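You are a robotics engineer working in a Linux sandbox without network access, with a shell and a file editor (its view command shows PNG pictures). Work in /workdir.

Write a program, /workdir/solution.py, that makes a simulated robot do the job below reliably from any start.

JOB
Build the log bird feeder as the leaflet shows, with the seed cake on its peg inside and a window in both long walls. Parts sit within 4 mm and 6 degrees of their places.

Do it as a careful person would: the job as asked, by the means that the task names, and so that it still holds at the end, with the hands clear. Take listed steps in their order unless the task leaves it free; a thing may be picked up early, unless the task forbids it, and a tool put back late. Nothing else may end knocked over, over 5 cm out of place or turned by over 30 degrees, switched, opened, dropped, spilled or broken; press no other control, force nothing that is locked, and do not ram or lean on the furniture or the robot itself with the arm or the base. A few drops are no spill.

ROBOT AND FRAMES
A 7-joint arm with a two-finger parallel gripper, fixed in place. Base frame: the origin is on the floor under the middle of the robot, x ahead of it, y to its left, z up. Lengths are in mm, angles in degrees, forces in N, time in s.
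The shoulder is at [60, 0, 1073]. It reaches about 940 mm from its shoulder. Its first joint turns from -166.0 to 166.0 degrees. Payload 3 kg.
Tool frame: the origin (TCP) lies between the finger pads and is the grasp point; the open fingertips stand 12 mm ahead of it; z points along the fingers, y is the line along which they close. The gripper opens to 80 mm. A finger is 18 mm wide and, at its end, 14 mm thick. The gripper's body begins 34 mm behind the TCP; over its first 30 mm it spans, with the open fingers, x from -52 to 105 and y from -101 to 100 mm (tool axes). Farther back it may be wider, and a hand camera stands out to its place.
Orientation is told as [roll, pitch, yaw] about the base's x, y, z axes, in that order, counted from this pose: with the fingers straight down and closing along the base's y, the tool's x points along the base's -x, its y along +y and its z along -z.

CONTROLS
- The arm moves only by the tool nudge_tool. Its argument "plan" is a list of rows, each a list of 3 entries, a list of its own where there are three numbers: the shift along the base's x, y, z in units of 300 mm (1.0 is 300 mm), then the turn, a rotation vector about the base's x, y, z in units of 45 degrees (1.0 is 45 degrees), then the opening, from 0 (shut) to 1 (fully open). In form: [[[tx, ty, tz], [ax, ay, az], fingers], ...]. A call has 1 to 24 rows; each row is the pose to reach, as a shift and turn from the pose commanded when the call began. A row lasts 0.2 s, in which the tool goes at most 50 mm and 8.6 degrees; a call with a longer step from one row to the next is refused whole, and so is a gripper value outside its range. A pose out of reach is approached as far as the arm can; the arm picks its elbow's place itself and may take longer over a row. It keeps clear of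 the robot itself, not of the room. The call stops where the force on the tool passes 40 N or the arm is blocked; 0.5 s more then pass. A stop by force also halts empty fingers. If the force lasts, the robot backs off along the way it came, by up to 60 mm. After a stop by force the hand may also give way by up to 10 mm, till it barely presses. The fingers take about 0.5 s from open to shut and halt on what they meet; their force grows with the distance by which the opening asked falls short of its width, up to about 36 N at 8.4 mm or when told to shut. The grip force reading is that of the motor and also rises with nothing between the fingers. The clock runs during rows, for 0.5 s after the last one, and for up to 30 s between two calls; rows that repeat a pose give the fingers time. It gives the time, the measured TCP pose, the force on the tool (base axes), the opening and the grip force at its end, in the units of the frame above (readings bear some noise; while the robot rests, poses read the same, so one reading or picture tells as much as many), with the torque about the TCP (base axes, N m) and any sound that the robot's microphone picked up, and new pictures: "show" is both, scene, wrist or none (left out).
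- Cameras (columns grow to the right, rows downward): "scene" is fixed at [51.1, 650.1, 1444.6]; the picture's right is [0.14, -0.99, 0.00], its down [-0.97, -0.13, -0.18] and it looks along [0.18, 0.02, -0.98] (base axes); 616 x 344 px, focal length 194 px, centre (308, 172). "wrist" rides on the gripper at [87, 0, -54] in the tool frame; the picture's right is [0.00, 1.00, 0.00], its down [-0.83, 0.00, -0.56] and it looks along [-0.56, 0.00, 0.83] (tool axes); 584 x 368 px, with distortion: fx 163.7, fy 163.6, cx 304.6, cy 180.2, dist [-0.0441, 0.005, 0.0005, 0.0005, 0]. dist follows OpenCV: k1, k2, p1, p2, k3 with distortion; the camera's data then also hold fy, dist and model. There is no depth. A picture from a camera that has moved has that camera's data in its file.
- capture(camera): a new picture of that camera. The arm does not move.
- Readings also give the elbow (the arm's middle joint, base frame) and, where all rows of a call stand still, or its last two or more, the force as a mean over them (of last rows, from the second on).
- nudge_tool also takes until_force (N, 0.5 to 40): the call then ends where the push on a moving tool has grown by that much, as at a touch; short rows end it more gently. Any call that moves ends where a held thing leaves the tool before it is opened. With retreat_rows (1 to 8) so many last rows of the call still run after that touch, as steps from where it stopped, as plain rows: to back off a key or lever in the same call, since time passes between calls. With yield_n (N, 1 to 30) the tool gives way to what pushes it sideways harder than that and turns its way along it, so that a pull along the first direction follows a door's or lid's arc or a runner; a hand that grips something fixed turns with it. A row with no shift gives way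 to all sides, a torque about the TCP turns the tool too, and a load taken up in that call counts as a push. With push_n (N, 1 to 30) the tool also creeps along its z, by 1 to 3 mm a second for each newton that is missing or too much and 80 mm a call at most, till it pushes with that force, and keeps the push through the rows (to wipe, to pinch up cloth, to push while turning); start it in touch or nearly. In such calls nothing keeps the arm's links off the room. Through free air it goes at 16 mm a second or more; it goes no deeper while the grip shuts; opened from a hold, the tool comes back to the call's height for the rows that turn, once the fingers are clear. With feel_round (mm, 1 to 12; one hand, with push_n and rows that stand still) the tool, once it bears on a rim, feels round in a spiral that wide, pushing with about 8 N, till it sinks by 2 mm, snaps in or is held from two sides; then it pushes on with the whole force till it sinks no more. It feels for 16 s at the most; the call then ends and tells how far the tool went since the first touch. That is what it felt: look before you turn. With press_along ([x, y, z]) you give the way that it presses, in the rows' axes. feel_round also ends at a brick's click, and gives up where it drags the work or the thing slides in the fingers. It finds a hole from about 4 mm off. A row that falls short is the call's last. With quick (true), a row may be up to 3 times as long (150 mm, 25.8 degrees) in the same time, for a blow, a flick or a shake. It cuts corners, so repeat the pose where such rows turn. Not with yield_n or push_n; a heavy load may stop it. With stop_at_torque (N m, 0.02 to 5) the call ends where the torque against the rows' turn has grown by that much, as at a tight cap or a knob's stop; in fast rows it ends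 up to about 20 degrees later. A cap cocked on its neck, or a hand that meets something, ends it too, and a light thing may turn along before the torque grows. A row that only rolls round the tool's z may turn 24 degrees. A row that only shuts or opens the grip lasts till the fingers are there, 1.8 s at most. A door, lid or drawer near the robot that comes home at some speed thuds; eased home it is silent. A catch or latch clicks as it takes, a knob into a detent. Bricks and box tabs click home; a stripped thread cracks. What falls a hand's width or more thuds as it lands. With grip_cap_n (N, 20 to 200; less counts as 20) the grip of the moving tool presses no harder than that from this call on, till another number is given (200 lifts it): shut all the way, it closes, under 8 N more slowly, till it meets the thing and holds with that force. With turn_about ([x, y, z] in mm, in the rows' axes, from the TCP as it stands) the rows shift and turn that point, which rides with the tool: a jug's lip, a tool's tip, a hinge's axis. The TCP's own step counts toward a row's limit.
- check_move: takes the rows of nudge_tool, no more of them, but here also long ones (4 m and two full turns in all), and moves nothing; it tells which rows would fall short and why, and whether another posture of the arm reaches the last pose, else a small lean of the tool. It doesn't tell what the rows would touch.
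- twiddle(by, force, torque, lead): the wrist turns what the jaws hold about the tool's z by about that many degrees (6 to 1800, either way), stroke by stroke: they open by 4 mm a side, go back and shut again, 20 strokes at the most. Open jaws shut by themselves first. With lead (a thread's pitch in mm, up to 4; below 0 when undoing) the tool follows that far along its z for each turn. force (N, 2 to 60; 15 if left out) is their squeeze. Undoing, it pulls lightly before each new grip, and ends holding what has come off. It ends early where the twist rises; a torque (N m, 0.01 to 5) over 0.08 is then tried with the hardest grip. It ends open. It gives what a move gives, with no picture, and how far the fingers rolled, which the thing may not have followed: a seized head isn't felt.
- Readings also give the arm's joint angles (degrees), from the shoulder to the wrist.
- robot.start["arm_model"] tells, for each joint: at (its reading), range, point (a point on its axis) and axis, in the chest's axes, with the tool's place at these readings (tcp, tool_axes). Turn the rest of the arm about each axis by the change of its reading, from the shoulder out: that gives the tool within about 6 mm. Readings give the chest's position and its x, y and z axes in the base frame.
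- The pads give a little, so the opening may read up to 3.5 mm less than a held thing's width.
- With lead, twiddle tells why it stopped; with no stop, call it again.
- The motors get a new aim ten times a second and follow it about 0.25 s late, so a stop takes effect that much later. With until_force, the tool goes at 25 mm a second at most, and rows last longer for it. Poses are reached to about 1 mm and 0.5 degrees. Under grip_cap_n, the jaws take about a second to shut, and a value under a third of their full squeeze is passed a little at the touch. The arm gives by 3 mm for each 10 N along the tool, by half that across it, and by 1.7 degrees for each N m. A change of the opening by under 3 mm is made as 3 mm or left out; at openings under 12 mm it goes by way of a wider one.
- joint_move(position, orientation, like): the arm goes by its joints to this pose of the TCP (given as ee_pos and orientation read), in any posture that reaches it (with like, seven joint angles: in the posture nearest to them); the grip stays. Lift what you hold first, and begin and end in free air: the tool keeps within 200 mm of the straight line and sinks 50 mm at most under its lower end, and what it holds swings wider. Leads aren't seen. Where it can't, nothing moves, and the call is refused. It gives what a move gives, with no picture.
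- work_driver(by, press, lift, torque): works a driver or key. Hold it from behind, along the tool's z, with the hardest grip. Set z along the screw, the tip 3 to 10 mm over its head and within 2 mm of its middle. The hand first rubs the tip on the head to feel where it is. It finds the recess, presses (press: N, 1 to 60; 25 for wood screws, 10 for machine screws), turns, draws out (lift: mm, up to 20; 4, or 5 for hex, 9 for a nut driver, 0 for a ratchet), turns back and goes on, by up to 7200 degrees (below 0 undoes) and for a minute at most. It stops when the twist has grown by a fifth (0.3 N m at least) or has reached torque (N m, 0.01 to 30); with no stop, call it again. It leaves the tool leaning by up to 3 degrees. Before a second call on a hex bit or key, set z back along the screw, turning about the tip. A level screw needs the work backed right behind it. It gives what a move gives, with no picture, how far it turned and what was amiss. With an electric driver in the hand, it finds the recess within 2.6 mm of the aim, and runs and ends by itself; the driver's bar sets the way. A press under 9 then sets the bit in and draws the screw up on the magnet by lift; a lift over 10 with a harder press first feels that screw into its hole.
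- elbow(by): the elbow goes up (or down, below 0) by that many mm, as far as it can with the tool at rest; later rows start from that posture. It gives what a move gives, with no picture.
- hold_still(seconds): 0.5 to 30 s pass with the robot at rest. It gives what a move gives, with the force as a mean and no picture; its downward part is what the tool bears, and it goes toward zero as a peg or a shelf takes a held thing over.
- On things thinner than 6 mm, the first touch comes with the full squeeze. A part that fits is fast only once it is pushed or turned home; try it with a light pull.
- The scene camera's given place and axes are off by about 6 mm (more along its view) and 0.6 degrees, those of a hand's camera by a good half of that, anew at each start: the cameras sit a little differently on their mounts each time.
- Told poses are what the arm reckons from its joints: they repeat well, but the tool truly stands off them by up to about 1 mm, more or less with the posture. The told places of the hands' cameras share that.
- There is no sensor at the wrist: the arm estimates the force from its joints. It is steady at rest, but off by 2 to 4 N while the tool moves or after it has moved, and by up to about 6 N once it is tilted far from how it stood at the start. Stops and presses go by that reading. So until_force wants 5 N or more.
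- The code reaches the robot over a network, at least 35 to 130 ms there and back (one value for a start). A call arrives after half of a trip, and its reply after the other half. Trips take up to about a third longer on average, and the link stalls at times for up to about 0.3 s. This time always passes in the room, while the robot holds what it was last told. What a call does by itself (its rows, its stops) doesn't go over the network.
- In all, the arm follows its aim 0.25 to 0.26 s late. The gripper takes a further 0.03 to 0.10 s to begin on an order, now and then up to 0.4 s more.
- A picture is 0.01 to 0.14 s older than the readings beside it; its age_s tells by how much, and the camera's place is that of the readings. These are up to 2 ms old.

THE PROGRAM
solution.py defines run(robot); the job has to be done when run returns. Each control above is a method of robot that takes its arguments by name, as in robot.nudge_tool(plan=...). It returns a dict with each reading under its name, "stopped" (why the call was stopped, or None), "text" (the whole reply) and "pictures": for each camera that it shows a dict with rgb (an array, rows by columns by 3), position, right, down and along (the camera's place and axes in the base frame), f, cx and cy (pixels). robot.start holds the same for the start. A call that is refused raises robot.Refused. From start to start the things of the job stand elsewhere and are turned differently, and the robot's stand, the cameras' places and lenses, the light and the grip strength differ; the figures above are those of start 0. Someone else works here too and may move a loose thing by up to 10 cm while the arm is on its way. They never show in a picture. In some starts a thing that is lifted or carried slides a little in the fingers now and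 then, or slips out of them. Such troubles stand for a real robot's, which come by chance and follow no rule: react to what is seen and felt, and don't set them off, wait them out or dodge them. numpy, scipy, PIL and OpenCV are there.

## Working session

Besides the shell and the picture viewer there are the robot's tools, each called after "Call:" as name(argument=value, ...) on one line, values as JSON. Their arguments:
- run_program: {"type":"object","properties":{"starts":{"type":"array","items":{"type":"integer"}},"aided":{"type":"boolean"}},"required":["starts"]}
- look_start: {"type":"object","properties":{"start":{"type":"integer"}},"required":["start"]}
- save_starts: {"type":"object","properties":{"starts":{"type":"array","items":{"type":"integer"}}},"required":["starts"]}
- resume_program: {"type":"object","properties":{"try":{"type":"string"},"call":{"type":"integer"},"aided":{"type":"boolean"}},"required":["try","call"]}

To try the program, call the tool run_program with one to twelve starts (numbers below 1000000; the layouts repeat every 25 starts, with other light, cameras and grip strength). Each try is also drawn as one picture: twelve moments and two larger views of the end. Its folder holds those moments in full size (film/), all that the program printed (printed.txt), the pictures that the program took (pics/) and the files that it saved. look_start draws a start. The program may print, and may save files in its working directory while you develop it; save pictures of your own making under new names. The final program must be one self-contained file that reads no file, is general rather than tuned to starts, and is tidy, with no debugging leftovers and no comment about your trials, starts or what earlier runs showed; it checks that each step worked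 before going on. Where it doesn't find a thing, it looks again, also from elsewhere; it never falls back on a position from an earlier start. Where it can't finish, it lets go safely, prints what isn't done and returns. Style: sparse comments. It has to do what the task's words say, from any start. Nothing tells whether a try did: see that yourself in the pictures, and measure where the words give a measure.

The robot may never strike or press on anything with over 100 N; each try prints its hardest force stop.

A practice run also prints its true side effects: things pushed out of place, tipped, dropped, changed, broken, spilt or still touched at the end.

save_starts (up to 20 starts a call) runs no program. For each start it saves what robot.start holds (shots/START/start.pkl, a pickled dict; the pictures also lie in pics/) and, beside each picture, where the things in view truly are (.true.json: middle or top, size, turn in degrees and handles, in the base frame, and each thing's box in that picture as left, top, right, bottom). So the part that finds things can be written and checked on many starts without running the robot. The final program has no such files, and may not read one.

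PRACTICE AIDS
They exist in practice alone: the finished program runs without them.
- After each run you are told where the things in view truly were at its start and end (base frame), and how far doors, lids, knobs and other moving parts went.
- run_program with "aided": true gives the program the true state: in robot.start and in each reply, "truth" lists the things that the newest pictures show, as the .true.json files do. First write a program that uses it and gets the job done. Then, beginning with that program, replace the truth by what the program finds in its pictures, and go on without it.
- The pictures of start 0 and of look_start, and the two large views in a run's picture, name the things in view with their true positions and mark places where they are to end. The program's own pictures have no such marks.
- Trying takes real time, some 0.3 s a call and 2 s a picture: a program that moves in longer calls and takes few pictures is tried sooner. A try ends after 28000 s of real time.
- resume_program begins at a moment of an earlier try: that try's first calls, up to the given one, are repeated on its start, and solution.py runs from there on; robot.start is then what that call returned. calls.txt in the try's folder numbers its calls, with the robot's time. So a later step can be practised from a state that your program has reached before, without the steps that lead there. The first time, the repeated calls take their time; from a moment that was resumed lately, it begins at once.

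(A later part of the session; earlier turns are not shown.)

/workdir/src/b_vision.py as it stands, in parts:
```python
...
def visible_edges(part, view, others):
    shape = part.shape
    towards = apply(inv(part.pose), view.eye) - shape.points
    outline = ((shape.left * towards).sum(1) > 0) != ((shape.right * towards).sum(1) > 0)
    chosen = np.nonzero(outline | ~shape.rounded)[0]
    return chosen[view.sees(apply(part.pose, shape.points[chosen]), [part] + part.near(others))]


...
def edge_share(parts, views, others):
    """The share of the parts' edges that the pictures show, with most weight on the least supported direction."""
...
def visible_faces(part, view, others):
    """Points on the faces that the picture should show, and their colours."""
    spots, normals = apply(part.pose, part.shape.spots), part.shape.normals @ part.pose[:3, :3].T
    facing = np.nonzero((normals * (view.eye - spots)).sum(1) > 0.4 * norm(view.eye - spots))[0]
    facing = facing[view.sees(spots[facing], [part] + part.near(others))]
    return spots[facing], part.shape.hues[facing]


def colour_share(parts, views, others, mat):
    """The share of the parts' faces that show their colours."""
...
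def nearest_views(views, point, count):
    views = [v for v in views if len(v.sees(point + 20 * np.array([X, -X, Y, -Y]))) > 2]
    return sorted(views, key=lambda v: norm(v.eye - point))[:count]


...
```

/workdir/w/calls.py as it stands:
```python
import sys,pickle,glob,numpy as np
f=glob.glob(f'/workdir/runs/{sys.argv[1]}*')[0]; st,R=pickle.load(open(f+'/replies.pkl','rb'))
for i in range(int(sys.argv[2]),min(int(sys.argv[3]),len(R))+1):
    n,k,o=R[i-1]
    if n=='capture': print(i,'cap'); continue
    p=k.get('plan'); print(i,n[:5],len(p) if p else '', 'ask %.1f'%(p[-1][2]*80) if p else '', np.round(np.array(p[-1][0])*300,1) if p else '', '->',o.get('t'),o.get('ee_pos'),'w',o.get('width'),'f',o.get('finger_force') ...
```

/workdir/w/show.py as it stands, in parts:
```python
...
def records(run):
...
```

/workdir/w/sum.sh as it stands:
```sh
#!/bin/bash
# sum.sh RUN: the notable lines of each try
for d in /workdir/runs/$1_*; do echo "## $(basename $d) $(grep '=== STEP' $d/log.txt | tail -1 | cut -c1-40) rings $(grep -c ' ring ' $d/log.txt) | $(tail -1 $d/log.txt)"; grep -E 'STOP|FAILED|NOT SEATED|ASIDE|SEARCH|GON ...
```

Call:
run_program(starts=[437,438,439,440,441,442,443,444,445,446,447,448])

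```text
start 437: the program ran to its end; ended at 564 s after 347 calls; force stops 0; side effects: none; picture: runs/044_start437/film.png
truly, at the start (base frame, mm): 
truly, at the end (base frame, mm): feeder floor middle [592.0, 187.0, 758.0], turned 40.0 degrees; window log middle [611.0, 165.0, 780.0], turned -141.0 degrees; short log middle [538.0, 162.0, 768.0], turned 130.0 degrees; gable middle [555.0, 232.0, 842.0], turned -140.0 degrees; roof half middle [631.0, 237.0, 854.0], turned 40.0 degrees; gable middle [611.0, 164.0, 842.0], turned 40.0 degrees; roof half middle [535.0, 159.0, 854.0], turned -140.0 degrees; ridge beam middle [583.0, 199.0, 866.0], turned -50.0 degrees; perch middle [639.0, 131.0, 773.0], turned 39.0 degrees; leaflet middle [765.0, 396.0, 873.0], turned -45.0 degrees
The bird feeder is built.
real 891 s, 86 pictures

start 438: the program ran to its end; ended at 613 s after 353 calls; force stops 0; side effects: none; picture: runs/044_start438/film.png
truly, at the start (base frame, mm): feeder floor middle [547.0, 390.0, 758.0], turned 135.0 degrees; seed cake middle [482.0, 245.0, 752.0], turned -165.0 degrees; short log middle [28.0, 625.0, 752.0], turned 36.0 degrees; short log middle [79.0, 530.0, 752.0], turned 17.0 degrees; window log middle [201.0, 772.0, 752.0], turned -154.0 degrees; window log middle [223.0, 664.0, 752.0], turned 27.0 degrees; short log middle [347.0, 193.0, 752.0], turned -23.0 degrees; short log middle [200.0, 438.0, 752.0], turned 34.0 degrees; window log middle [226.0, 559.0, 752.0], turned 46.0 degrees; window log middle [311.0, 572.0, 752.0], turned 56.0 degrees; short log middle [247.0, 408.0, 752.0], turned 49.0 degrees; short log middle [272.0, 371.0, 752.0], turned 45.0 degrees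; gable middle [378.0, 523.0, 764.0], turned 62.0 degrees; roof half middle [679.0, 277.0, 750.0], turned -43.0 degrees; gable middle [360.0, 382.0, 764.0], turned 50.0 degrees; roof half middle [773.0, 152.0, 750.0], turned 150.0 degrees
truly, at the end (base frame, mm): feeder floor middle [547.0, 390.0, 758.0], turned 135.0 degrees; gable middle [568.0, 410.0, 842.0], turned 135.0 degrees; roof half middle [581.0, 336.0, 854.0], turned -45.0 degrees; gable middle [506.0, 348.0, 842.0], turned 135.0 degrees; roof half middle [493.0, 422.0, 854.0], turned 135.0 degrees; ridge beam middle [537.0, 379.0, 866.0], turned -135.0 degrees; perch middle [599.0, 441.0, 773.0], turned 135.0 degrees; leaflet middle [626.0, 645.0, 873.0], turned -41.0 degrees
The bird feeder is built.
real 929 s, 83 pictures

start 439: the program ran to its end; ended at 673 s after 374 calls; force stops 0; side effects: none; picture: runs/044_start439/film.png
truly, at the start (base frame, mm): feeder floor middle [675.0, 10.0, 758.0], turned -90.0 degrees; seed cake middle [816.0, -54.0, 752.0], turned -51.0 degrees; short log middle [555.0, 430.0, 752.0], turned 0.0 degrees; short log middle [536.0, 504.0, 752.0], turned 35.0 degrees; window log middle [780.0, 498.0, 752.0], turned 73.0 degrees; window log middle [781.0, 388.0, 752.0], turned 0.0 degrees; short log middle [522.0, 354.0, 752.0], turned -32.0 degrees; short log middle [559.0, 278.0, 752.0], turned -2.0 degrees; window log middle [714.0, 335.0, 752.0], turned -5.0 degrees; window log middle [745.0, 274.0, 752.0], turned 8.0 degrees; short log middle [539.0, 221.0, 752.0], turned 9.0 degrees; short log middle [514.0, 7.0, 752.0], turned -63.0 degrees; gable middle [783.0, 221.0, 764.0], turned 5.0 degrees; roof half middle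 [758.0, -192.0, 750.0], turned -94.0 degrees; gable middle [690.0, 147.0, 764.0], turned 11.0 degrees; roof half middle [614.0, -380.0, 750.0], turned -104.0 degrees
truly, at the end (base frame, mm): feeder floor middle [675.0, 11.0, 758.0], turned -90.0 degrees; window log middle [647.0, 12.0, 780.0], turned 90.0 degrees; window log middle [735.0, 11.0, 780.0], turned 90.0 degrees; short log middle [691.0, 70.0, 793.0], turned 180.0 degrees; short log middle [691.0, -46.0, 793.0], turned 0.0 degrees; short log middle [690.0, -47.0, 768.0], turned 0.0 degrees; short log middle [691.0, 69.0, 768.0], turned 180.0 degrees; gable middle [734.0, 11.0, 842.0], turned 91.0 degrees; roof half middle [690.0, -51.0, 854.0], turned -90.0 degrees; gable middle [646.0, 11.0, 842.0], turned 91.0 degrees; roof half middle [688.0, 73.0, 854.0], turned 90.0 degrees; ridge beam middle [690.0, 12.0, 866.0], turned -180.0 degrees; perch middle [602.0, 12.0, 773.0], turned -90.0 degrees; leaflet middle [964.0, -43.0, 873.0], turned -90.0 degrees
The bird feeder is built.
real 1008 s, 93 pictures

start 440: the program ran to its end; ended at 593 s after 349 calls; force stops 0; side effects: none; picture: runs/044_start440/film.png
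truly, at the start (base frame, mm): feeder floor middle [386.0, 460.0, 758.0], turned 42.0 degrees; seed cake middle [323.0, 263.0, 752.0], turned -34.0 degrees; short log middle [-118.0, 644.0, 752.0], turned 176.0 degrees; short log middle [-28.0, 564.0, 752.0], turned 25.0 degrees; window log middle [72.0, 833.0, 752.0], turned -4.0 degrees; window log middle [145.0, 756.0, 752.0], turned 46.0 degrees; short log middle [85.0, 461.0, 752.0], turned 60.0 degrees; short log middle [23.0, 525.0, 752.0], turned 43.0 degrees; window log middle [136.0, 652.0, 752.0], turned 49.0 degrees; window log middle [249.0, 676.0, 752.0], turned 45.0 degrees; short log middle [217.0, 352.0, 752.0], turned -52.0 degrees; short log middle [161.0, 447.0, 752.0], turned -137.0 degrees; gable middle [233.0, 609.0, 764.0], turned 44.0 degrees; roof half middle [521.0, 329.0, 750.0], turned -34.0 degrees; gable middle [309.0, 620.0, 764.0], turned 51.0 degrees; roof half middle [609.0, 160.0, 750.0], turned -163.0 degrees
truly, at the end (base frame, mm): feeder floor middle [386.0, 461.0, 758.0], turned 43.0 degrees; window log middle [405.0, 440.0, 780.0], turned -138.0 degrees; window log middle [405.0, 441.0, 805.0], turned 42.0 degrees; short log middle [333.0, 434.0, 768.0], turned -47.0 degrees; gable middle [345.0, 506.0, 842.0], turned 42.0 degrees; roof half middle [421.0, 515.0, 854.0], turned 43.0 degrees; gable middle [405.0, 441.0, 842.0], turned 42.0 degrees; roof half middle [329.0, 432.0, 854.0], turned -137.0 degrees; ridge beam middle [376.0, 473.0, 866.0], turned -47.0 degrees; perch middle [435.0, 408.0, 773.0], turned -137.0 degrees; leaflet middle [627.0, 565.0, 873.0], turned -47.0 degrees
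The bird feeder is built.
real 962 s, 82 pictures

start 441: the program ran to its end; ended at 618 s after 355 calls; force stops 0; side effects: none; picture: runs/044_start441/film.png
truly, at the start (base frame, mm): 
truly, at the end (base frame, mm): feeder floor middle [401.0, 328.0, 758.0], turned 124.0 degrees; gable middle [427.0, 344.0, 842.0], turned 124.0 degrees; roof half middle [424.0, 268.0, 854.0], turned -56.0 degrees; gable middle [354.0, 295.0, 842.0], turned 124.0 degrees; roof half middle [356.0, 371.0, 854.0], turned 124.0 degrees; ridge beam middle [390.0, 320.0, 866.0], turned -146.0 degrees; perch middle [462.0, 368.0, 773.0], turned -56.0 degrees
The bird feeder is built.
real 925 s, 82 pictures

start 442: the program ran to its end; ended at 594 s after 347 calls; force stops 1, the hardest at 40 N; side effects: none; picture: runs/044_start442/film.png
truly, at the start (base frame, mm): 
truly, at the end (base frame, mm): feeder floor middle [450.0, 438.0, 758.0], turned -43.0 degrees; gable middle [432.0, 418.0, 842.0], turned 138.0 degrees; roof half middle [508.0, 409.0, 854.0], turned -42.0 degrees; gable middle [491.0, 483.0, 842.0], turned 138.0 degrees; roof half middle [415.0, 491.0, 854.0], turned 138.0 degrees; ridge beam middle [461.0, 450.0, 866.0], turned -132.0 degrees; leaflet middle [680.0, 603.0, 873.0], turned -42.0 degrees
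The bird feeder is built.
real 873 s, 86 pictures

start 443: the program ran to its end; ended at 725 s after 421 calls; force stops 0; side effects: none; picture: runs/044_start443/film.png
truly, at the start (base frame, mm): 
truly, at the end (base frame, mm): feeder floor middle [404.0, 503.0, 758.0], turned 152.0 degrees; gable middle [378.0, 452.0, 842.0], turned 153.0 degrees; roof half middle [454.0, 463.0, 854.0], turned -28.0 degrees; gable middle [419.0, 531.0, 842.0], turned 152.0 degrees; roof half middle [343.0, 520.0, 854.0], turned 152.0 degrees; ridge beam middle [398.0, 491.0, 866.0], turned -118.0 degrees; perch middle [438.0, 568.0, 773.0], turned -28.0 degrees; leaflet middle [559.0, 735.0, 873.0], turned -45.0 degrees
The bird feeder is built.
real 1084 s, 105 pictures

start 444: the program ran to its end; ended at 672 s after 404 calls; force stops 0; side effects: none; picture: runs/044_start444/film.png
truly, at the start (base frame, mm): 
truly, at the end (base frame, mm): feeder floor middle [510.0, 460.0, 758.0], turned -48.0 degrees; short log middle [482.0, 513.0, 768.0], turned 41.0 degrees; short log middle [559.0, 426.0, 768.0], turned 41.0 degrees; gable middle [554.0, 499.0, 842.0], turned 132.0 degrees; roof half middle [562.0, 423.0, 854.0], turned -49.0 degrees; gable middle [488.0, 441.0, 842.0], turned -48.0 degrees; roof half middle [480.0, 517.0, 854.0], turned 131.0 degrees; ridge beam middle [520.0, 470.0, 866.0], turned -139.0 degrees; perch middle [455.0, 412.0, 773.0], turned 131.0 degrees; leaflet middle [712.0, 732.0, 873.0], turned -47.0 degrees
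The bird feeder is built.
real 1056 s, 94 pictures

start 445: the program ran to its end; ended at 693 s after 407 calls; force stops 2, the hardest at 42 N; side effects: none; picture: runs/044_start445/film.png
truly, at the start (base frame, mm): feeder floor middle [475.0, 324.0, 758.0], turned 79.0 degrees; seed cake middle [551.0, 144.0, 752.0], turned -57.0 degrees; short log middle [37.0, 468.0, 752.0], turned -45.0 degrees; short log middle [112.0, 561.0, 752.0], turned 58.0 degrees; window log middle [287.0, 766.0, 752.0], turned -54.0 degrees; window log middle [172.0, 684.0, 752.0], turned -57.0 degrees; short log middle [162.0, 482.0, 752.0], turned 45.0 degrees; short log middle [206.0, 439.0, 752.0], turned 48.0 degrees; window log middle [269.0, 615.0, 752.0], turned 40.0 degrees; window log middle [300.0, 584.0, 752.0], turned 44.0 degrees; short log middle [235.0, 408.0, 752.0], turned 45.0 degrees; short log middle [303.0, 252.0, 752.0], turned -33.0 degrees; gable middle [353.0, 539.0, 764.0], turned 44.0 degrees; roof half middle [681.0, 225.0, 750.0], turned 135.0 degrees; gable middle [335.0, 435.0, 764.0], turned 55.0 degrees; roof half middle [814.0, 147.0, 750.0], turned -25.0 degrees
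truly, at the end (base frame, mm): feeder floor middle [474.0, 325.0, 758.0], turned 79.0 degrees; gable middle [415.0, 337.0, 842.0], turned 80.0 degrees; roof half middle [470.0, 390.0, 854.0], turned 80.0 degrees; gable middle [502.0, 321.0, 842.0], turned 80.0 degrees; roof half middle [448.0, 268.0, 854.0], turned -101.0 degrees; ridge beam middle [458.0, 329.0, 866.0], turned -10.0 degrees; leaflet middle [691.0, 558.0, 873.0], turned -58.0 degrees
The bird feeder is built.
real 1131 s, 96 pictures

start 446: the program ran to its end; ended at 634 s after 362 calls; force stops 0; side effects: none; picture: runs/044_start446/film.png
truly, at the start (base frame, mm): 
truly, at the end (base frame, mm): feeder floor middle [494.0, 444.0, 758.0], turned -39.0 degrees; short log middle [459.0, 490.0, 817.0], turned -129.0 degrees; short log middle [549.0, 417.0, 817.0], turned 51.0 degrees; window log middle [476.0, 420.0, 780.0], turned 141.0 degrees; window log middle [532.0, 488.0, 780.0], turned 141.0 degrees; short log middle [459.0, 490.0, 793.0], turned 51.0 degrees; short log middle [549.0, 417.0, 793.0], turned 51.0 degrees; window log middle [476.0, 420.0, 805.0], turned 141.0 degrees; short log middle [548.0, 418.0, 768.0], turned -129.0 degrees; gable middle [531.0, 488.0, 842.0], turned 141.0 degrees; roof half middle [456.0, 494.0, 854.0], turned 141.0 degrees; gable middle [476.0, 420.0, 842.0], turned 141.0 degrees; roof half middle [552.0, 416.0, 854.0], turned -39.0 degrees; ridge beam middle [504.0, 455.0, 866.0], turned -129.0 degrees; perch middle [447.0, 387.0, 773.0], turned -40.0 degrees; leaflet middle [757.0, 663.0, 873.0], turned -43.0 degrees
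The bird feeder is built.
real 1054 s, 80 pictures

start 447: the program ran to its end; ended at 615 s after 352 calls; force stops 0; side effects: none; picture: runs/044_start447/film.png
truly, at the start (base frame, mm): feeder floor middle [594.0, 148.0, 758.0], turned -148.0 degrees; seed cake middle [688.0, -36.0, 752.0], turned 112.0 degrees; short log middle [244.0, 430.0, 752.0], turned 43.0 degrees; short log middle [210.0, 476.0, 752.0], turned -153.0 degrees; window log middle [381.0, 648.0, 752.0], turned 57.0 degrees; window log middle [264.0, 396.0, 752.0], turned 46.0 degrees; short log middle [258.0, 305.0, 752.0], turned 43.0 degrees; short log middle [313.0, 254.0, 752.0], turned 29.0 degrees; window log middle [384.0, 442.0, 752.0], turned 33.0 degrees; window log middle [439.0, 399.0, 752.0], turned 47.0 degrees; short log middle [393.0, 192.0, 752.0], turned 17.0 degrees; short log middle [450.0, 53.0, 752.0], turned 107.0 degrees; gable middle [473.0, 358.0, 764.0], turned 44.0 degrees; roof half middle [787.0, 32.0, 750.0], turned 56.0 degrees; gable middle [508.0, 318.0, 764.0], turned 40.0 degrees; roof half middle [918.0, -71.0, 750.0], turned 140.0 degrees
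truly, at the end (base frame, mm): feeder floor middle [595.0, 150.0, 758.0], turned -147.0 degrees; window log middle [579.0, 174.0, 780.0], turned 33.0 degrees; window log middle [627.0, 100.0, 780.0], turned -147.0 degrees; short log middle [554.0, 106.0, 768.0], turned 123.0 degrees; gable middle [579.0, 173.0, 842.0], turned 33.0 degrees; roof half middle [656.0, 169.0, 854.0], turned 33.0 degrees; gable middle [627.0, 100.0, 842.0], turned 33.0 degrees; roof half middle [551.0, 102.0, 854.0], turned -147.0 degrees; ridge beam middle [603.0, 137.0, 866.0], turned -57.0 degrees; leaflet middle [682.0, 443.0, 873.0], turned -47.0 degrees
The bird feeder is built.
real 928 s, 80 pictures

start 448: the program ran to its end; ended at 677 s after 382 calls; force stops 0; side effects: none; picture: runs/044_start448/film.png
truly, at the start (base frame, mm): feeder floor middle [519.0, 113.0, 758.0], turned 89.0 degrees; seed cake middle [349.0, 208.0, 752.0], turned 79.0 degrees; short log middle [409.0, 545.0, 752.0], turned 88.0 degrees; short log middle [348.0, 571.0, 752.0], turned 79.0 degrees; window log middle [770.0, 506.0, 752.0], turned 28.0 degrees; window log middle [580.0, 513.0, 752.0], turned 22.0 degrees; short log middle [397.0, 416.0, 752.0], turned 0.0 degrees; short log middle [411.0, 359.0, 752.0], turned 0.0 degrees; window log middle [594.0, 415.0, 752.0], turned -2.0 degrees; window log middle [588.0, 374.0, 752.0], turned 0.0 degrees; short log middle [421.0, 323.0, 752.0], turned 1.0 degrees; short log middle [406.0, 268.0, 752.0], turned -1.0 degrees; gable middle [599.0, 329.0, 764.0], turned 4.0 degrees; roof half middle [616.0, -87.0, 750.0], turned -91.0 degrees; gable middle [586.0, 252.0, 764.0], turned 9.0 degrees; roof half middle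 [619.0, -253.0, 750.0], turned 41.0 degrees
truly, at the end (base frame, mm): feeder floor middle [519.0, 109.0, 758.0], turned 88.0 degrees; short log middle [507.0, 166.0, 793.0], turned -1.0 degrees; short log middle [504.0, 50.0, 793.0], turned -1.0 degrees; window log middle [461.0, 109.0, 780.0], turned -92.0 degrees; short log middle [503.0, 51.0, 768.0], turned -2.0 degrees; short log middle [507.0, 166.0, 817.0], turned -2.0 degrees; window log middle [462.0, 109.0, 805.0], turned 89.0 degrees; short log middle [504.0, 50.0, 817.0], turned -1.0 degrees; short log middle [507.0, 167.0, 768.0], turned -2.0 degrees; gable middle [550.0, 107.0, 842.0], turned 88.0 degrees; roof half middle [503.0, 46.0, 854.0], turned -92.0 degrees; gable middle [462.0, 110.0, 842.0], turned 88.0 degrees; roof half middle [507.0, 170.0, 854.0], turned 88.0 degrees; ridge beam middle [505.0, 109.0, 866.0], turned 178.0 degrees; leaflet middle [820.0, 120.0, 873.0], turned -91.0 degrees
The bird feeder is built.
real 1033 s, 89 pictures
```

```bash
cd /workdir/w; H=24 W=170 ./sum.sh 044 | grep -v 'PICK FAILED'; echo; awk '$1>=165 && $1<=300' ../runs/043_start427/log.txt | grep -E 'pick|ASIDE|there T|STEP' | cut -c1-170
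```

```text
## 044_start437  339  551  877 === STEP 10 end rings 4 |  347  564  891 END pics 86
 252  406  680   SET ASIDE
## 044_start438  346  604  919 === STEP 10 end rings 12 |  353  613  929 END pics 83
 206  354  582 STOP stopped in row 9: the held thing left the tool [184.8, 534.4, 873.8] [-3.0, -0.8, -0.6] 0.0
 206  354  582 SOUND thud
 206  354  582   TRAVEL FAILED [605.53  43.98 856.7    1.79   0.2    0.2 ] [548.65  76.7  873.7   82.    -0.1    0.1 ] [48.7, 19.9, 27.7, 127.3, -15.5, 36.0, -71.1] []
 207  354  583   SEARCH [('short log', 1)] [186.8  533.72 866.38]
 209  357  587    spotted 1 (260, 0.55, (0,)) [('short log', array([151., 534., 752.]), 0.58, array([-0., -0.,  1.]), False)]
 209  357  587   SEARCHED [('short log', array([151., 534., 752.]), 0.58, array([-0., -0.,  1.]), False)] missing []
 254  439  691   SLID perch 0.49 [ 1.1   0.22 -4.81  0.01  0.21  0.24]
## 044_start439  366  659  994 === STEP 10 end rings 7 |  374  673 1008 END pics 93
 176  326  548   there False notch-down log 0.67 [-0.  0.  0. -0. -0.  0.]
 176  326  548   BACK OFF [  0.6    0.43 -55.66   0.2   -0.1    0.12] 40.5
 177  327  549   SEARCH [('notch-up log', 1)] [745.16 272.56 751.1 ]
 185  340  581    spotted 4 (260, 0.4, (0, 25, 60, 95)) [('notch-down log', array([654., 302., 751.]), 0.66, array([-0.,  0.,  1.]), False)]
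 185  340  581   SEARCHED [('notch-down log', array([654., 302., 751.]), 0.66, array([-0.,  0.,  1.]), False)] missing []
 189  361  596   there False notch-down log 0.57 [ 0.  0.  0. -0.  0.  0.]
 189  361  596   GONE [('notch-down log', array([714.68, 333.78, 751.1 ]))]
 189  361  596   BACK OFF [  0.43   0.45 -54.66  -0.2   -0.1   -0.2 ] 40.1
 190  363  597   SEARCH [('notch-up log', 1)] [714.68 333.78 751.1 ]
 192  364  602    spotted 1 (260, 0.55, (0,)) [('notch-down log', array([714., 334., 751.]), 0.76, array([ 0., -0.,  1.]), False)]
 192  364  602   SEARCHED [('notch-down log', array([714., 334., 751.]), 0.76, array([ 0., -0.,  1.]), False)] missing []
 323  578  860 STOP stopped in row 6: the held thing left the tool [759.1, -178.2, 920.5] [0.9, 0.6, 0.9] 0.0
 323  578  860   TRAVEL FAILED [703.44  -5.78 902.76   5.75  -0.1   24.  ] [721.63 -14.39 919.9   11.29  -0.     5.2 ] [-9.6, 40.7, -7.7, 81.2, 11.7, 60.1, -18.4] []
 324  579  860   SEARCH [('roof half', 1)] [ 760.14 -161.58  911.87]
 326  580  863    spotted 1 (260, 0.55, (0,)) [('roof half', array([ 754., -212.,  749.]), 0.81, array([0., 0., 1.]), False)]
 326  580  863   SEARCHED [('roof half', array([ 754., -212.,  749.]), 0.81, array([0., 0., 1.]), False)] missing []
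 350  621  910   SLID roof half 0.47 [ 0.6  -1.27 -4.23 -2.14 -0.81 -0.04]
 357  642  956   INSERT FAILED 2.4
## 044_start440  342  584  951 === STEP 10 end rings 15 |  349  593  962 END pics 82
  94  181  395   SLID short log 0.68 [-0.24 -0.32 -6.75 -1.15 -0.49  0.12]
 145  263  506   INSERT FAILED 1.9
 177  308  560   SLID notch-down log 0.54 [-1.06  0.29 -1.01  0.11  3.19  0.14]
 294  494  822   SLID ridge 0.53 [-1.2   0.08 -3.28 -0.04  1.98  0.13]
 301  511  857   INSERT FAILED 6.8
 303  513  861   SLID ridge 0.51 [ 0.    0.15 -4.83  0.11  0.15  0.04]
 318  539  895   SLID roof half 0.48 [ 0.25  0.04 -6.14  0.32  0.18  0.01]
## 044_start441  348  609  916 === STEP 10 end rings 17 |  355  618  925 END pics 82
 108  209  412   INSERT FAILED 4.8
 311  547  839   SLID ridge 0.39 [ 0.25 -0.52  0.98 -0.66  0.19  0.22]
## 044_start442  339  579  860 === STEP 10 end rings 3 |  347  594  873 END pics 86
  57  109  290   SEARCH [('notch-up log', 1)] [451.18 436.56 757.49]
  59  119  304    spotted 1 (260, 0.55, (0,)) [('gable', array([346., 605., 765.]), 0.69, array([0., 0., 1.]), False)]
  59  119  304   SEARCHED [('gable', array([346., 605., 765.]), 0.69, array([0., 0., 1.]), False)] missing []
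 131  245  450   BACK OFF [0.11 0.33 0.09 0.3  0.   0.32] 40.0
 132  246  451   SEARCH [] [ 69.16 769.45 752.24]
 134  250  454   there False notch-up log 0.75 [ 0.  0.  0. -0. -0.  0.]
 134  250  454   GONE [('notch-up log', array([ 69.16, 769.45, 752.24]))]
 134  250  457    spotted 1 (260, 0.55, (0,)) [('notch-up log', array([ 15., 692., 752.]), 0.78, array([0., 0., 1.]), False)]
 134  250  457   SEARCHED [('notch-up log', array([ 15., 692., 752.]), 0.78, array([0., 0., 1.]), False)] missing []
 327  556  828 STOP stopped in row 1: the force on the tool passed its limit at 40 N (the readings are from after the stop) [690.9, 202.7, 759.4] [-0.3, -1.8, 0.9] 28.7
## 044_start443  414  715 1072 === STEP 10 end rings 11 |  421  725 1084 END pics 105
 178  315  555 STOP stopped in row 3: the held thing left the tool [32.0, 629.0, 790.8] [0.6, 0.6, -2.6] 0.0
 179  316  555   SEARCH [('short log', 1)] [ 33.24 629.31 783.13]
 181  318  559    spotted 1 (260, 0.55, (0,)) [('short log', array([ 17., 647., 750.]), 0.68, array([-0.,  1., -0.]), False)]
 181  318  559   SEARCHED [('short log', array([ 17., 647., 750.]), 0.68, array([-0.,  1., -0.]), False)] missing []
 221  385  653   SLID notch-down log 0.52 [-1.42  0.23 -0.99  0.07  3.4  -0.11]
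 234  404  676   SET ASIDE
 237  407  683   SLID short log 0.77 [-0.83  0.33 -2.55  0.04  2.79  0.25]
 242  413  689   there False short log 0.77 [0. 0. 0. 0. 0. 0.]
 242  413  689   SEARCH [('short log', 1)] [-68.   692.   752.62]
 244  415  692    spotted 1 (260, 0.55, (0,)) [('short log', array([-68., 693., 753.]), 0.7, array([-0.,  0.,  1.]), False)]
 244  415  692   SEARCHED [('short log', array([-68., 693., 753.]), 0.7, array([-0.,  0.,  1.]), False)] missing []
 271  464  758 STOP stopped in row 3: the held thing left the tool [4.4, 634.6, 789.7] [0.3, -0.2, -0.6] 0.0
 272  465  759   SEARCH [('short log', 1)] [ 17.72 647.26 779.39]
 275  473  766    spotted 1 (260, 0.55, (0,)) [('short log', array([ 16., 649., 750.]), 0.71, array([-0.,  1., -0.]), False)]
 275  473  766   SEARCHED [('short log', array([ 16., 649., 750.]), 0.71, array([-0.,  1., -0.]), False)] missing []
 282  488  776   SET ASIDE
 297  513  805   SET ASIDE
 360  617  928   SLID gable 0.43 [-0.47  2.31 -0.45  2.74  0.89  0.19]
## 044_start444  397  663 1041 === STEP 10 end rings 21 |  404  672 1056 END pics 94
  65  138  346   BACK OFF [-0.31 -0.07 -0.42  0.   -0.2   0.19] 72.0
  66  139  346   SEARCH [] [537.23 288.76 751.74]
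  68  141  348   SEARCHED [] missing []
 184  310  553   SET ASIDE
 237  393  672   INSERT FAILED 2.1
 246  411  706   INSERT FAILED 2.2
 254  424  729   INSERT FAILED 2.5
 282  469  781 STOP stopped in row 11: the held thing left the tool [590.4, 291.0, 899.7] [0.8, -1.9, -0.2] 0.0
 282  469  781   TRAVEL FAILED [570.93  46.16 824.34  85.53  -0.1    0.1 ] [604.38  28.86 898.9  109.54   0.3   -0.1 ] [19.4, 22.6, 9.8, 115.2, -6.0, 42.4, -105.5] []
 283  470  781   SEARCH [('perch', 1)] [588.7  292.32 885.13]
 291  482  798   SEARCHED [('perch', array([622., 248., 764.]), 0.72, array([ 0., -0.,  1.]), True)] missing []
 307  513  836   INSERT FAILED 2.0
## 044_start445  400  684 1121 === STEP 10 end rings 24 |  407  693 1131 END pics 96
 142  252  470   SLID short log 0.34 [ 0.38  0.29 -8.14  0.45 -2.63 -0.11]
 149  268  495   INSERT FAILED 2.8
 151  269  498   SLID short log 0.66 [ 0.09  0.01 -3.07  0.21 -0.12 -0.08]
 210  360  613 STOP stopped in row 10: the held thing left the tool [273.7, 520.7, 873.6] [-0.1, 2.2, 1.7] 0.0
 210  360  613 SOUND thud
 210  360  613   TRAVEL FAILED [561.77  42.99 856.1  126.03   0.1   -0.1 ] [561.36  67.65 873.65  35.15   0.3   -0.2 ] [58.5, 19.7, 9.2, 124.6, -5.8, 36.2, -31.0] []
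 211  361  614   SEARCH [('short log', 1)] [273.48 519.35 866.38]
 213  363  617    spotted 1 (260, 0.55, (0,)) [('short log', array([232., 535., 752.]), 0.68, array([-0.,  0.,  1.]), False)]
 213  363  617   SEARCHED [('short log', array([232., 535., 752.]), 0.68, array([-0.,  0.,  1.]), False)] missing []
 266  441  718   SLID gable 0.14 [-2.63 -0.87 -6.81  1.47  2.69 -0.45]
 269  444  726 STOP stopped in row 3: the force on the tool passed its limit at 42 N (the readings are from after the stop) [421.0, 338.0, 870.9] [-3.8, -1.4, 14.6] 17.3
 273  456  752   INSERT FAILED 20.7
 275  457  755   SLID gable 0.12 [-1.4  -0.31  0.14 -0.04  0.55  0.18]
 277  462  762 STOP stopped in row 3: the force on the tool passed its limit at 40 N (the readings are from after the stop) [416.9, 341.3, 871.6] [-2.8, -0.7, 7.1] 17.3
 289  490  825   INSERT FAILED 17.0
 291  492  829   SLID gable 0.14 [-1.18  0.19 -1.64 -0.12  3.04  0.04]
 298  509  862   INSERT FAILED 14.9
 301  512  869   SLID gable 0.17 [-2.03  0.97  1.21  0.7   2.56  0.34]
 301  512  870   supported False
 301  512  870   SET ASIDE
 302  512  873   SLID gable 0.17 [-0.08 -0.52  1.62 -0.71 -0.71 -0.17]
 304  518  880   SLID gable 0.11 [-0.9  -0.94 -0.23 -0.61  2.09 -0.72]
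 313  529  899   HOUSE MOVED [ 1.36  1.54 -0.86 -0.    0.   -0.32]
 313  529  899   CHECK
## 044_start446  355  626 1044 === STEP 10 end rings 27 |  362  634 1054 END pics 80
 340  597 1001     CHECK again roof half 0.68 [ 0.68  0.95  0.78  0.33 -0.34  0.45] 2.3
## 044_start447  344  601  916 === STEP 10 end rings 16 |  352  615  928 END pics 80
## 044_start448  375  668 1021 === STEP 10 end rings 22 |  382  677 1033 END pics 89
 220  405  672   there False short log 0.72 [ 0.  0. -0. -0. -0.  0.]
 220  405  672   BACK OFF [  0.11   0.1  -55.79  -0.     0.3    0.18] 24.6
 221  406  673   SEARCH [('short log', 1)] [421.72 322.05 751.76]
 223  408  676    spotted 1 (260, 0.55, (0,)) [('short log', array([422., 322., 752.]), 0.69, array([-0.,  0.,  1.]), False)]
 223  408  676   SEARCHED [('short log', array([422., 322., 752.]), 0.69, array([-0.,  0.,  1.]), False)] missing []
 229  421  687   SET ASIDE

 168  306  561 pick notch-up log [ 16. 645. 749.] c87.9 at [18.  7. 10.] dir [ 0.71 -0.71 -0.  ] close [ 0. -0.  1.] open 26
 175  324  583 pick notch-up log [ 16. 646. 749.] c93.9 at [18.  7. 10.] dir [ 0.71 -0.71 -0.  ] close [ 0. -0.  1.] open 26
 182  344  602 pick notch-up log [ 16. 646. 749.] c99.9 at [18.  7. 10.] dir [ 0.71 -0.71 -0.  ] close [ 0. -0.  1.] open 26
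 189  364  621 pick notch-up log [ 16. 646. 749.] c105.9 at [18.  7. 10.] dir [ 0.71 -0.71 -0.  ] close [ 0. -0.  1.] open 26
 196  384  639 pick notch-up log [ 16. 646. 749.] c111.9 at [18.  7. 10.] dir [ 0.71 -0.71 -0.  ] close [ 0. -0.  1.] open 26
 203  404  658 pick notch-up log [ 16. 646. 749.] c117.9 at [18.  7. 10.] dir [ 0.71 -0.71 -0.  ] close [ 0. -0.  1.] open 26
 210  424  679 pick notch-up log [ 16. 646. 749.] c123.9 at [18.  7. 10.] dir [ 0.71 -0.71 -0.  ] close [ 0. -0.  1.] open 26
 213  436  689   there True notch-up log 0.72 [ 0.11  0.   -0.35  0.    0.02  0.  ]
 219  447  701 pick notch-up log [ 16. 646. 749.] c129.9 at [18.  7. 10.] dir [ 0.71 -0.71 -0.  ] close [ 0. -0.  1.] open 26
 226  463  719 pick notch-up log [ 16. 646. 749.] c135.9 at [18.  7. 10.] dir [ 0.71 -0.71 -0.  ] close [ 0. -0.  1.] open 26
 233  481  741 pick notch-up log [ 16. 646. 749.] c137.3 at [ 0. 11.  5.] dir [ 0. -1. -0.] close [ 0. -0.  1.] open 33
 235  491  747   there True notch-up log 0.73 [ 0.07  0.   -0.25  0.   -0.14 -0.  ]
 239  497  753   SET ASIDE
 247  506  767   there True notch-up log 0.65 [-0.84  0.    0.16  0.   -0.03 -0.  ]
 247  506  768 pick notch-up log [183. 356. 749.] c79.1 at [-36.   7.  12.] dir [ 0.71 -0.71 -0.  ] close [ 0. -0.  1.] open 46
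 249  509  771   there True notch-up log 0.76 [-0.08  0.    0.02 -0.    0.09  0.  ]
 253  515  776   SET ASIDE
 262  529  801   there True notch-up log 0.71 [-0.05  0.54  0.21  0.21 -0.05 -0.27]
 262  529  802 pick notch-up log [137. 404. 824.] c29.3 at [-54.  -0.  16.] dir [ 0.71  0.   -0.71] close [ 0. -1.  0.] open 40
 265  538  809   there True notch-up log 0.50 [ 1.05 -0.25 -0.02  0.22 -0.5   0.29]
 269  544  815   SET ASIDE
 274  552  832 pick notch-up log [179. 381. 749.] c87.9 at [-18.   7.  10.] dir [-0.71 -0.71 -0.  ] close [ 0.  0. -1.] open 26
 277  563  840   there True notch-up log 0.71 [ 0.38  0.    0.17 -0.   -0.06 -0.  ]
 283  574  851 pick notch-up log [178. 382. 749.] c93.9 at [-18.   7.  10.] dir [-0.71 -0.71 -0.  ] close [ 0.  0. -1.] open 26
 286  581  858   there True notch-up log 0.69 [ 0.32  0.   -0.14  0.    0.18 -0.  ]
 292  591  868 pick notch-up log [178. 382. 749.] c137.3 at [ 0. 11.  5.] dir [ 0. -1. -0.] close [ 0.  0. -1.] open 33
 294  594  872   there True notch-up log 0.72 [-0.37  0.    0.36  0.   -0.14  0.  ]
 298  600  876   SET ASIDE
```

```bash
cd /workdir/w; awk '$1>=258 && $1<=335' ../runs/044_start445/log.txt | grep -v ' ring ' | cut -c1-170; OMP_NUM_THREADS=1 python show.py 044_start445 | tr '|' '\n' | grep -n gable | tr '\n' '|'
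```

```text
 258  428  705   house True [0.39] [ 0.11 -0.16 -0.44 -0.    0.    0.  ]
 258  428  705   slot [-0.  0.  0.  0.  0.  0.]
 258  428  705     seat perch 0.53 [ 0.11  0.07  0.69 -0.12  0.11 -0.09] 0.8
 258  428  705   seated 0.53 [ 0.11  0.07  0.    0.    0.   -0.09]
 258  428  705 === STEP 7 gable
 258  428  705 pick gable [353. 538. 764.] c0.0 at [ 0.  0. 26.] dir [ 0.  0. -1.] close [0. 1. 0.] open 40
 260  432  710   there True gable 0.52 [ 0.02 -0.34  0.    0.   -0.   -0.13]
 263  436  713   grip 17.6 34.0
 266  441  718   held 0.14 [-2.63 -0.87 -6.81  1.47  2.69 -0.45] w 17.0
 266  441  718   SLID gable 0.14 [-2.63 -0.87 -6.81  1.47  2.69 -0.45]
 266  441  719   house True [0.46] [ 0.46 -0.39  1.09 -0.    0.    0.03]
 266  441  719   slot [-0.25 -0.11  0.    0.   -0.    0.2 ]
 268  443  724   insert from [ 2.13 -5.8  19.09 -0.32 -0.52 -0.43]
 269  444  726 STOP stopped in row 3: the force on the tool passed its limit at 42 N (the readings are from after the stop); the commanded pose is now the measured one [4
 269  444  726      down [ 2.29 -5.43 20.59 -0.22 -0.72 -0.43] [-3.8, -1.4, 14.6]
 273  456  752   INSERT FAILED 20.7
 275  457  755   held 0.12 [-1.4  -0.31  0.14 -0.04  0.55  0.18] w 17.0
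 275  457  755   SLID gable 0.12 [-1.4  -0.31  0.14 -0.04  0.55  0.18]
 275  457  757   house True [0.31, 0.32] [ 2.05  0.58 -0.75 -0.    0.    0.05]
 275  457  757   slot [-0.24 -0.04  0.    0.   -0.    0.17]
 277  462  762 STOP stopped in row 3: the force on the tool passed its limit at 40 N (the readings are from after the stop); the commanded pose is now the measured one [4
 277  462  762   insert from [ 1.71 -1.74 22.3   0.04 -0.57 -0.06]
 278  463  765      down [ 1.05 -1.45 22.2   0.04 -0.57 -0.06] [-1.5, 1.8, 4.1]
 281  469  779      down [-0.22 -0.65 20.93 -0.06  0.13 -0.17] [-0.7, -0.6, 3.0]
 285  479  800      down [ 1.46 -0.38 17.23 -0.26 -0.08  0.12] [-0.3, -0.3, 3.9]
 289  490  825   INSERT FAILED 17.0
 291  492  829   held 0.14 [-1.18  0.19 -1.64 -0.12  3.04  0.04] w 17.3
 291  492  829   SLID gable 0.14 [-1.18  0.19 -1.64 -0.12  3.04  0.04]
 291  492  830   house True [0.3, 0.3] [ 0.31  0.59 -0.2  -0.    0.   -0.27]
 291  492  830   slot [-0.17  0.02  0.    0.   -0.    0.18]
 293  496  835   insert from [ 0.42 -0.56 14.67  0.04  0.07  0.05]
 294  497  838      down [ 0.45 -0.81 15.18 -0.06  0.06  0.04] [-1.6, 0.9, 3.6]
 298  509  862   INSERT FAILED 14.9
 301  512  869   held 0.17 [-2.03  0.97  1.21  0.7   2.56  0.34] w 17.3
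 301  512  869   SLID gable 0.17 [-2.03  0.97  1.21  0.7   2.56  0.34]
 301  512  870   house True [0.3, 0.33] [-2.3  -1.38  1.4  -0.    0.   -0.23]
 301  512  870   slot [ 0.17  0.04  0.    0.   -0.    0.16]
 301  512  870   supported False
 301  512  870   SET ASIDE
 302  512  873   held 0.17 [-0.08 -0.52  1.62 -0.71 -0.71 -0.17] w 17.3
 302  512  873   SLID gable 0.17 [-0.08 -0.52  1.62 -0.71 -0.71 -0.17]
 304  518  880   held 0.11 [-0.9  -0.94 -0.23 -0.61  2.09 -0.72] w 17.3
 304  518  880   SLID gable 0.11 [-0.9  -0.94 -0.23 -0.61  2.09 -0.72]
 309  523  886   there True gable 0.56 [ 1.77  1.47  0.   -0.   -0.   -0.17]
 313  529  899   HOUSE MOVED [ 1.36  1.54 -0.86 -0.    0.   -0.32]
 313  529  899   CHECK
 315  538  906   house True [0.38] [ 0.4  -0.43 -0.51 -0.   -0.    0.39]
 315  538  906   slot [-0.15  0.07  0.   -0.   -0.    0.18]
 315  538  906     seat short log 0.70 [ 0.98 -0.17  1.07 -0.09 -0.39 -0.13] 1.9
 315  538  906   seated 0.70 [ 0.83 -0.09  0.   -0.   -0.    0.05]
 317  540  909   house True [0.47] [ 0.04  0.18  0.28 -0.    0.   -0.26]
 317  540  909   slot [-0.14  0.08 -0.   -0.   -0.    0.18]
 317  540  909     seat short log 0.75 [ 0.61 -0.18  0.48 -0.15 -0.18 -0.1 ] 1.0
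 317  540  909   seated 0.75 [ 0.47 -0.1  -0.   -0.   -0.    0.08]
 319  542  913   house True [0.34, 0.38] [-1.24 -0.86  1.64 -0.    0.    0.31]
 319  542  913   slot [ 0.  0.  0. -0. -0.  0.]
 319  542  914     seat perch 0.69 [-0.6  -0.36 -0.55 -0.08  0.78  0.18] 1.4
 319  542  914   seated 0.69 [-0.6  -0.36 -0.   -0.   -0.    0.18]
 319  542  915 pick gable [434. 621. 764.] c0.0 at [ 0.  0. 26.] dir [ 0.  0. -1.] close [0. 1. 0.] open 40
 321  547  919   there True gable 0.52 [-0.15 -0.72 -0.    0.    0.    0.02]
 324  551  923   grip 17.6 34.4
 327  556  929   held 0.56 [ 0.08  0.18 -1.62  0.4   1.12  0.47] w 17.6
 327  556  932   house True [0.28, 0.29] [ 0.39  1.57 -1.54 -0.    0.   -0.14]
 327  556  932   slot [ 0.16  0.65  0.    0.   -0.    0.17]
 329  560  935   insert from [-0.23  0.87  8.7   0.    0.22  0.53]
 330  561  939      down [ 0.25 -0.13  1.51  0.01 -0.58  0.53] [-1.2, 2.2, 7.4]
 334  570  959      down [ 0.92  0.5  -0.2   0.    0.32  1.13] [2.8, 0.2, 4.3]
 334  570  959   inserted -0.2
40: 39 there gable |67: 66 there gable |68: 67 held gable |69: 68 slot gable |70: 69 held gable |71: 70 slot gable |72: 71 held gable |73: 72 slot gable |74: 73 held gable |75: 74 slot gable |76: 75 held gable |77: 76 held gable |78: 77 there gable |85: 84 there gable |86: 85 held gable |87: 86 slot gable |89: 88 seated gable |90: 89 there gable |91: 90 held gable |92: 91 slot gable |94: 93 seated gable |
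```

```bash
cd /workdir/w; K=2.5 C=20,300,200,420 N=3 OMP_NUM_THREADS=1 python show.py 044_start445 67 73 76
```

```text
(no output)
```

View /workdir/w/a.png

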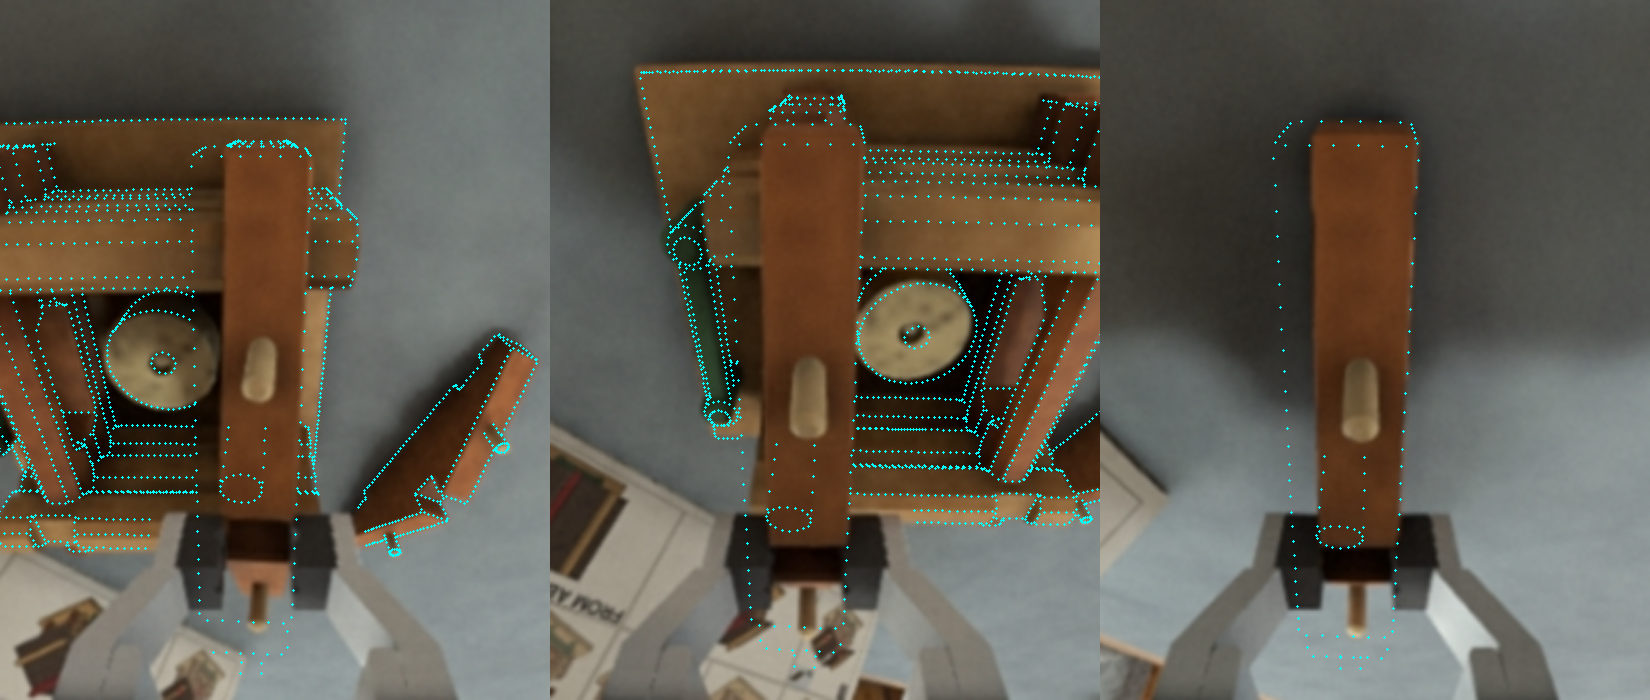

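```bash
cd /workdir/w; awk '$1>=210 && $1<=300' ../runs/043_start427/log.txt | grep -vE ' ring |spotted|SEARCH' | cut -c1-170 | head -42; OMP_NUM_THREADS=1 python show.py 043_start427 | tr '|' '\n' | grep 'there notch-u' | tr '\n' '|'; echo; awk '$1>=322 && $1<=330' ../runs/044_start442/log.txt | cut -c1-250; OMP_NUM_THREADS=1 python calls.py 044_start442 325 329
```

```text
 210  424  679   PICK FAILED 79.9
 210  424  679 pick notch-up log [ 16. 646. 749.] c123.9 at [18.  7. 10.] dir [ 0.71 -0.71 -0.  ] close [ 0. -0.  1.] open 26
 213  436  689   there True notch-up log 0.72 [ 0.11  0.   -0.35  0.    0.02  0.  ]
 215  439  692   BACK OFF [ 4.72 -1.19 -3.96 -0.2  -0.3   0.1 ] 26.3
 219  447  700   PICK FAILED 79.9
 219  447  701 pick notch-up log [ 16. 646. 749.] c129.9 at [18.  7. 10.] dir [ 0.71 -0.71 -0.  ] close [ 0. -0.  1.] open 26
 222  455  707   there False notch-up log 0.72 [ 0.  0.  0. -0.  0. -0.]
 222  455  707   BACK OFF [ 39.13  -0.17 -39.12  -0.24  -0.2    0.04] 25.9
 226  463  718   PICK FAILED 79.9
 226  463  719 pick notch-up log [ 16. 646. 749.] c135.9 at [18.  7. 10.] dir [ 0.71 -0.71 -0.  ] close [ 0. -0.  1.] open 26
 229  474  727   there False notch-up log 0.61 [ 0. -0.  0. -0. -0. -0.]
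 229  474  727   BACK OFF [ 39.16   0.1  -38.5   -0.27   0.1    0.07] 25.9
 233  481  740   PICK FAILED 79.9
 233  481  741 pick notch-up log [ 16. 646. 749.] c137.3 at [ 0. 11.  5.] dir [ 0. -1. -0.] close [ 0. -0.  1.] open 33
 235  491  747   there True notch-up log 0.73 [ 0.07  0.   -0.25  0.   -0.14 -0.  ]
 238  495  751   grip 10.0 28.3
 239  497  753   SET ASIDE
 240  497  754   held 0.58 [ 0.    0.52 -0.34 -0.62 -0.1   0.09] w 10.0
 242  500  760   held 0.58 [-0.16 -0.    0.08  0.07  0.01 -0.05] w 10.0
 247  506  767   there True notch-up log 0.65 [-0.84  0.    0.16  0.   -0.03 -0.  ]
 247  506  768 pick notch-up log [183. 356. 749.] c79.1 at [-36.   7.  12.] dir [ 0.71 -0.71 -0.  ] close [ 0. -0.  1.] open 46
 249  509  771   there True notch-up log 0.76 [-0.08  0.    0.02 -0.    0.09  0.  ]
 252  514  774   grip 23.7 27.8
 253  515  776   SET ASIDE
 254  515  778   held 0.67 [ 0.28  0.76  0.1  -0.64  0.02 -0.11] w 23.7
 257  524  793   held 0.68 [ 0.12  0.12  0.18 -0.09 -0.17 -0.34] w 23.7
 262  529  801   there True notch-up log 0.71 [-0.05  0.54  0.21  0.21 -0.05 -0.27]
 262  529  802 pick notch-up log [137. 404. 824.] c29.3 at [-54.  -0.  16.] dir [ 0.71  0.   -0.71] close [ 0. -1.  0.] open 40
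 265  538  809   there True notch-up log 0.50 [ 1.05 -0.25 -0.02  0.22 -0.5   0.29]
 268  543  813   grip 17.8 27.9
 269  544  815   SET ASIDE
 270  544  817   held 0.63 [-0.52  0.02  0.36  0.25  0.47 -0.1 ] w 17.8
 271  547  821 STOP stopped in row 13: the held thing left the tool; the commanded pose is now the measured one [156.7, 385.0, 915.0] [0.4, 1.8, -0.4] 0.0
 271  547  821   TRAVEL FAILED [393.93  75.52 776.43  59.75  45.52   0.36] [396.9   76.   914.92  59.    33.     0.3 ] [69.6, 1.9, 16.0, 141.1, -27.9, 63.3, -30.7] []
 274  552  832 pick notch-up log [179. 381. 749.] c87.9 at [-18.   7.  10.] dir [-0.71 -0.71 -0.  ] close [ 0.  0. -1.] open 26
 277  563  840   there True notch-up log 0.71 [ 0.38  0.    0.17 -0.   -0.06 -0.  ]
 279  567  843   BACK OFF [ 4.27 -0.63 -4.35  0.08  0.   -0.18] 26.3
 283  574  851   PICK FAILED 79.9
 283  574  851 pick notch-up log [178. 382. 749.] c93.9 at [-18.   7.  10.] dir [-0.71 -0.71 -0.  ] close [ 0.  0. -1.] open 26
 286  581  858   there True notch-up log 0.69 [ 0.32  0.   -0.14  0.    0.18 -0.  ]
 288  584  861   BACK OFF [ 3.62  0.01 -4.8   0.27 -0.2   0.13] 26.3
 292  591  868   PICK FAILED 79.9
 22 there notch-u | 27 there notch-u | 29 there notch-u | 31 there notch-u | 33 there notch-u | 35 there notch-u | 37 there notch-u | 39 there notch-u | 41 there notch-u | 43 there notch-u | 45 there notch-u | 47 there notch-u | 50 there notch-u | 51 there notch-u | 54 there notch-u | 55 there notch-u | 58 there notch-u | 60 there notch-u | 62 there notch-u | 65 there notch-u | 66 there notch-u | 69 there notch-u | 70 there notch-u | 73 there notch-u | 74 there notch-u |
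 322  548  822   house True [0.58] [-1.09  0.17  0.14  0.   -0.   -0.14]
 322  548  822   slot [-0.46  0.39  0.18  0.   -0.1   0.22]
 322  548  822     seat roof half 0.64 [-0.61  0.99  0.62  0.46  0.17 -0.34] 2.0
 322  548  822   seated 0.64 [-1.07  1.45  0.65  0.    0.06 -0.13]
 322  548  822 pick roof half [679. 214. 750.] c2.4 at [-0. 17. 20.] dir [ 0.  0. -1.] close [ 0. -1.  0.] open 33
 324  551  825   there True roof half 0.73 [-0.04 -0.08  0.   -0.    0.   -0.  ]
 327  556  828 STOP stopped in row 1: the force on the tool passed its limit at 40 N (the readings are from after the stop); the commanded pose is now the measured one [690.9, 202.7, 759.4] [-0.3, -1.8, 0.9] 28.7
 328  557  830   grip 11.6 42.8
325 nudge 1 ask 33.0 [  0.1   0.3 -15. ] -> 552.4 [691.2, 203.3, 799.8] w 33.5 f 0.2 [0.0, -1.2, -0.2] 
326 nudge 9 ask 33.0 [  0.   0. -40.] -> 554.7 [691.1, 202.7, 759.3] w 33.5 f 0.0 [0.1, -1.5, 0.7] 
327 nudge 3 ask 0.0 [0. 0. 0.] -> 555.6 [690.9, 202.7, 759.4] w 28.7 f 0.2 [-0.3, -1.8, 0.9] stopped in row 1: the force on the tool passe
328 nudge 2 ask 0.0 [0. 0. 0.] -> 556.8 [691.0, 202.6, 759.9] w 11.6 f 42.8 [-2.3, -2.3, 5.0] 
329 nudge 3 ask 0.0 [ 0.  0. 30.] -> 558.0 [690.9, 202.6, 789.9] w 11.6 f 43.0 [0.4, -1.3, -1.7] 
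```

```bash
cd /workdir/w; K=1.5 C=0,368,100,500 N=2 OMP_NUM_THREADS=1 python show.py 043_start427 29 41; OMP_NUM_THREADS=1 python - <<'E'
from show import *
for run,kind in (('043_start427','notch-up log'),('044_start448','short log'),('044_start443','short log'),('044_start439','notch-down log')):
    rec,get=records(run)
    for i,r in enumerate(rec):
        if r['tag']=='there' and [k for k,_,w in r['parts'] if w=='me']==[kind]:
            r,v,P=get(i); me=[p for p,(k,q,w) in zip(P,r['parts']) if w=='me'][0]; O=[p for p in P if p is not me]
            e,c=edge_share([me],[v],O),colour_share([me],[v],O,r['mat'])
            if e*c<0.42: print(run,i,len(visible_edges(me,v,O)),len(visible_faces(me,v,O)[0]),round(e,2),round(c,2),len(nearest_views([v],me.middle,3)))
E
```

```text
044_start439 36 269 49 0.02 0.0 1
044_start439 43 275 40 0.74 0.38 1
```

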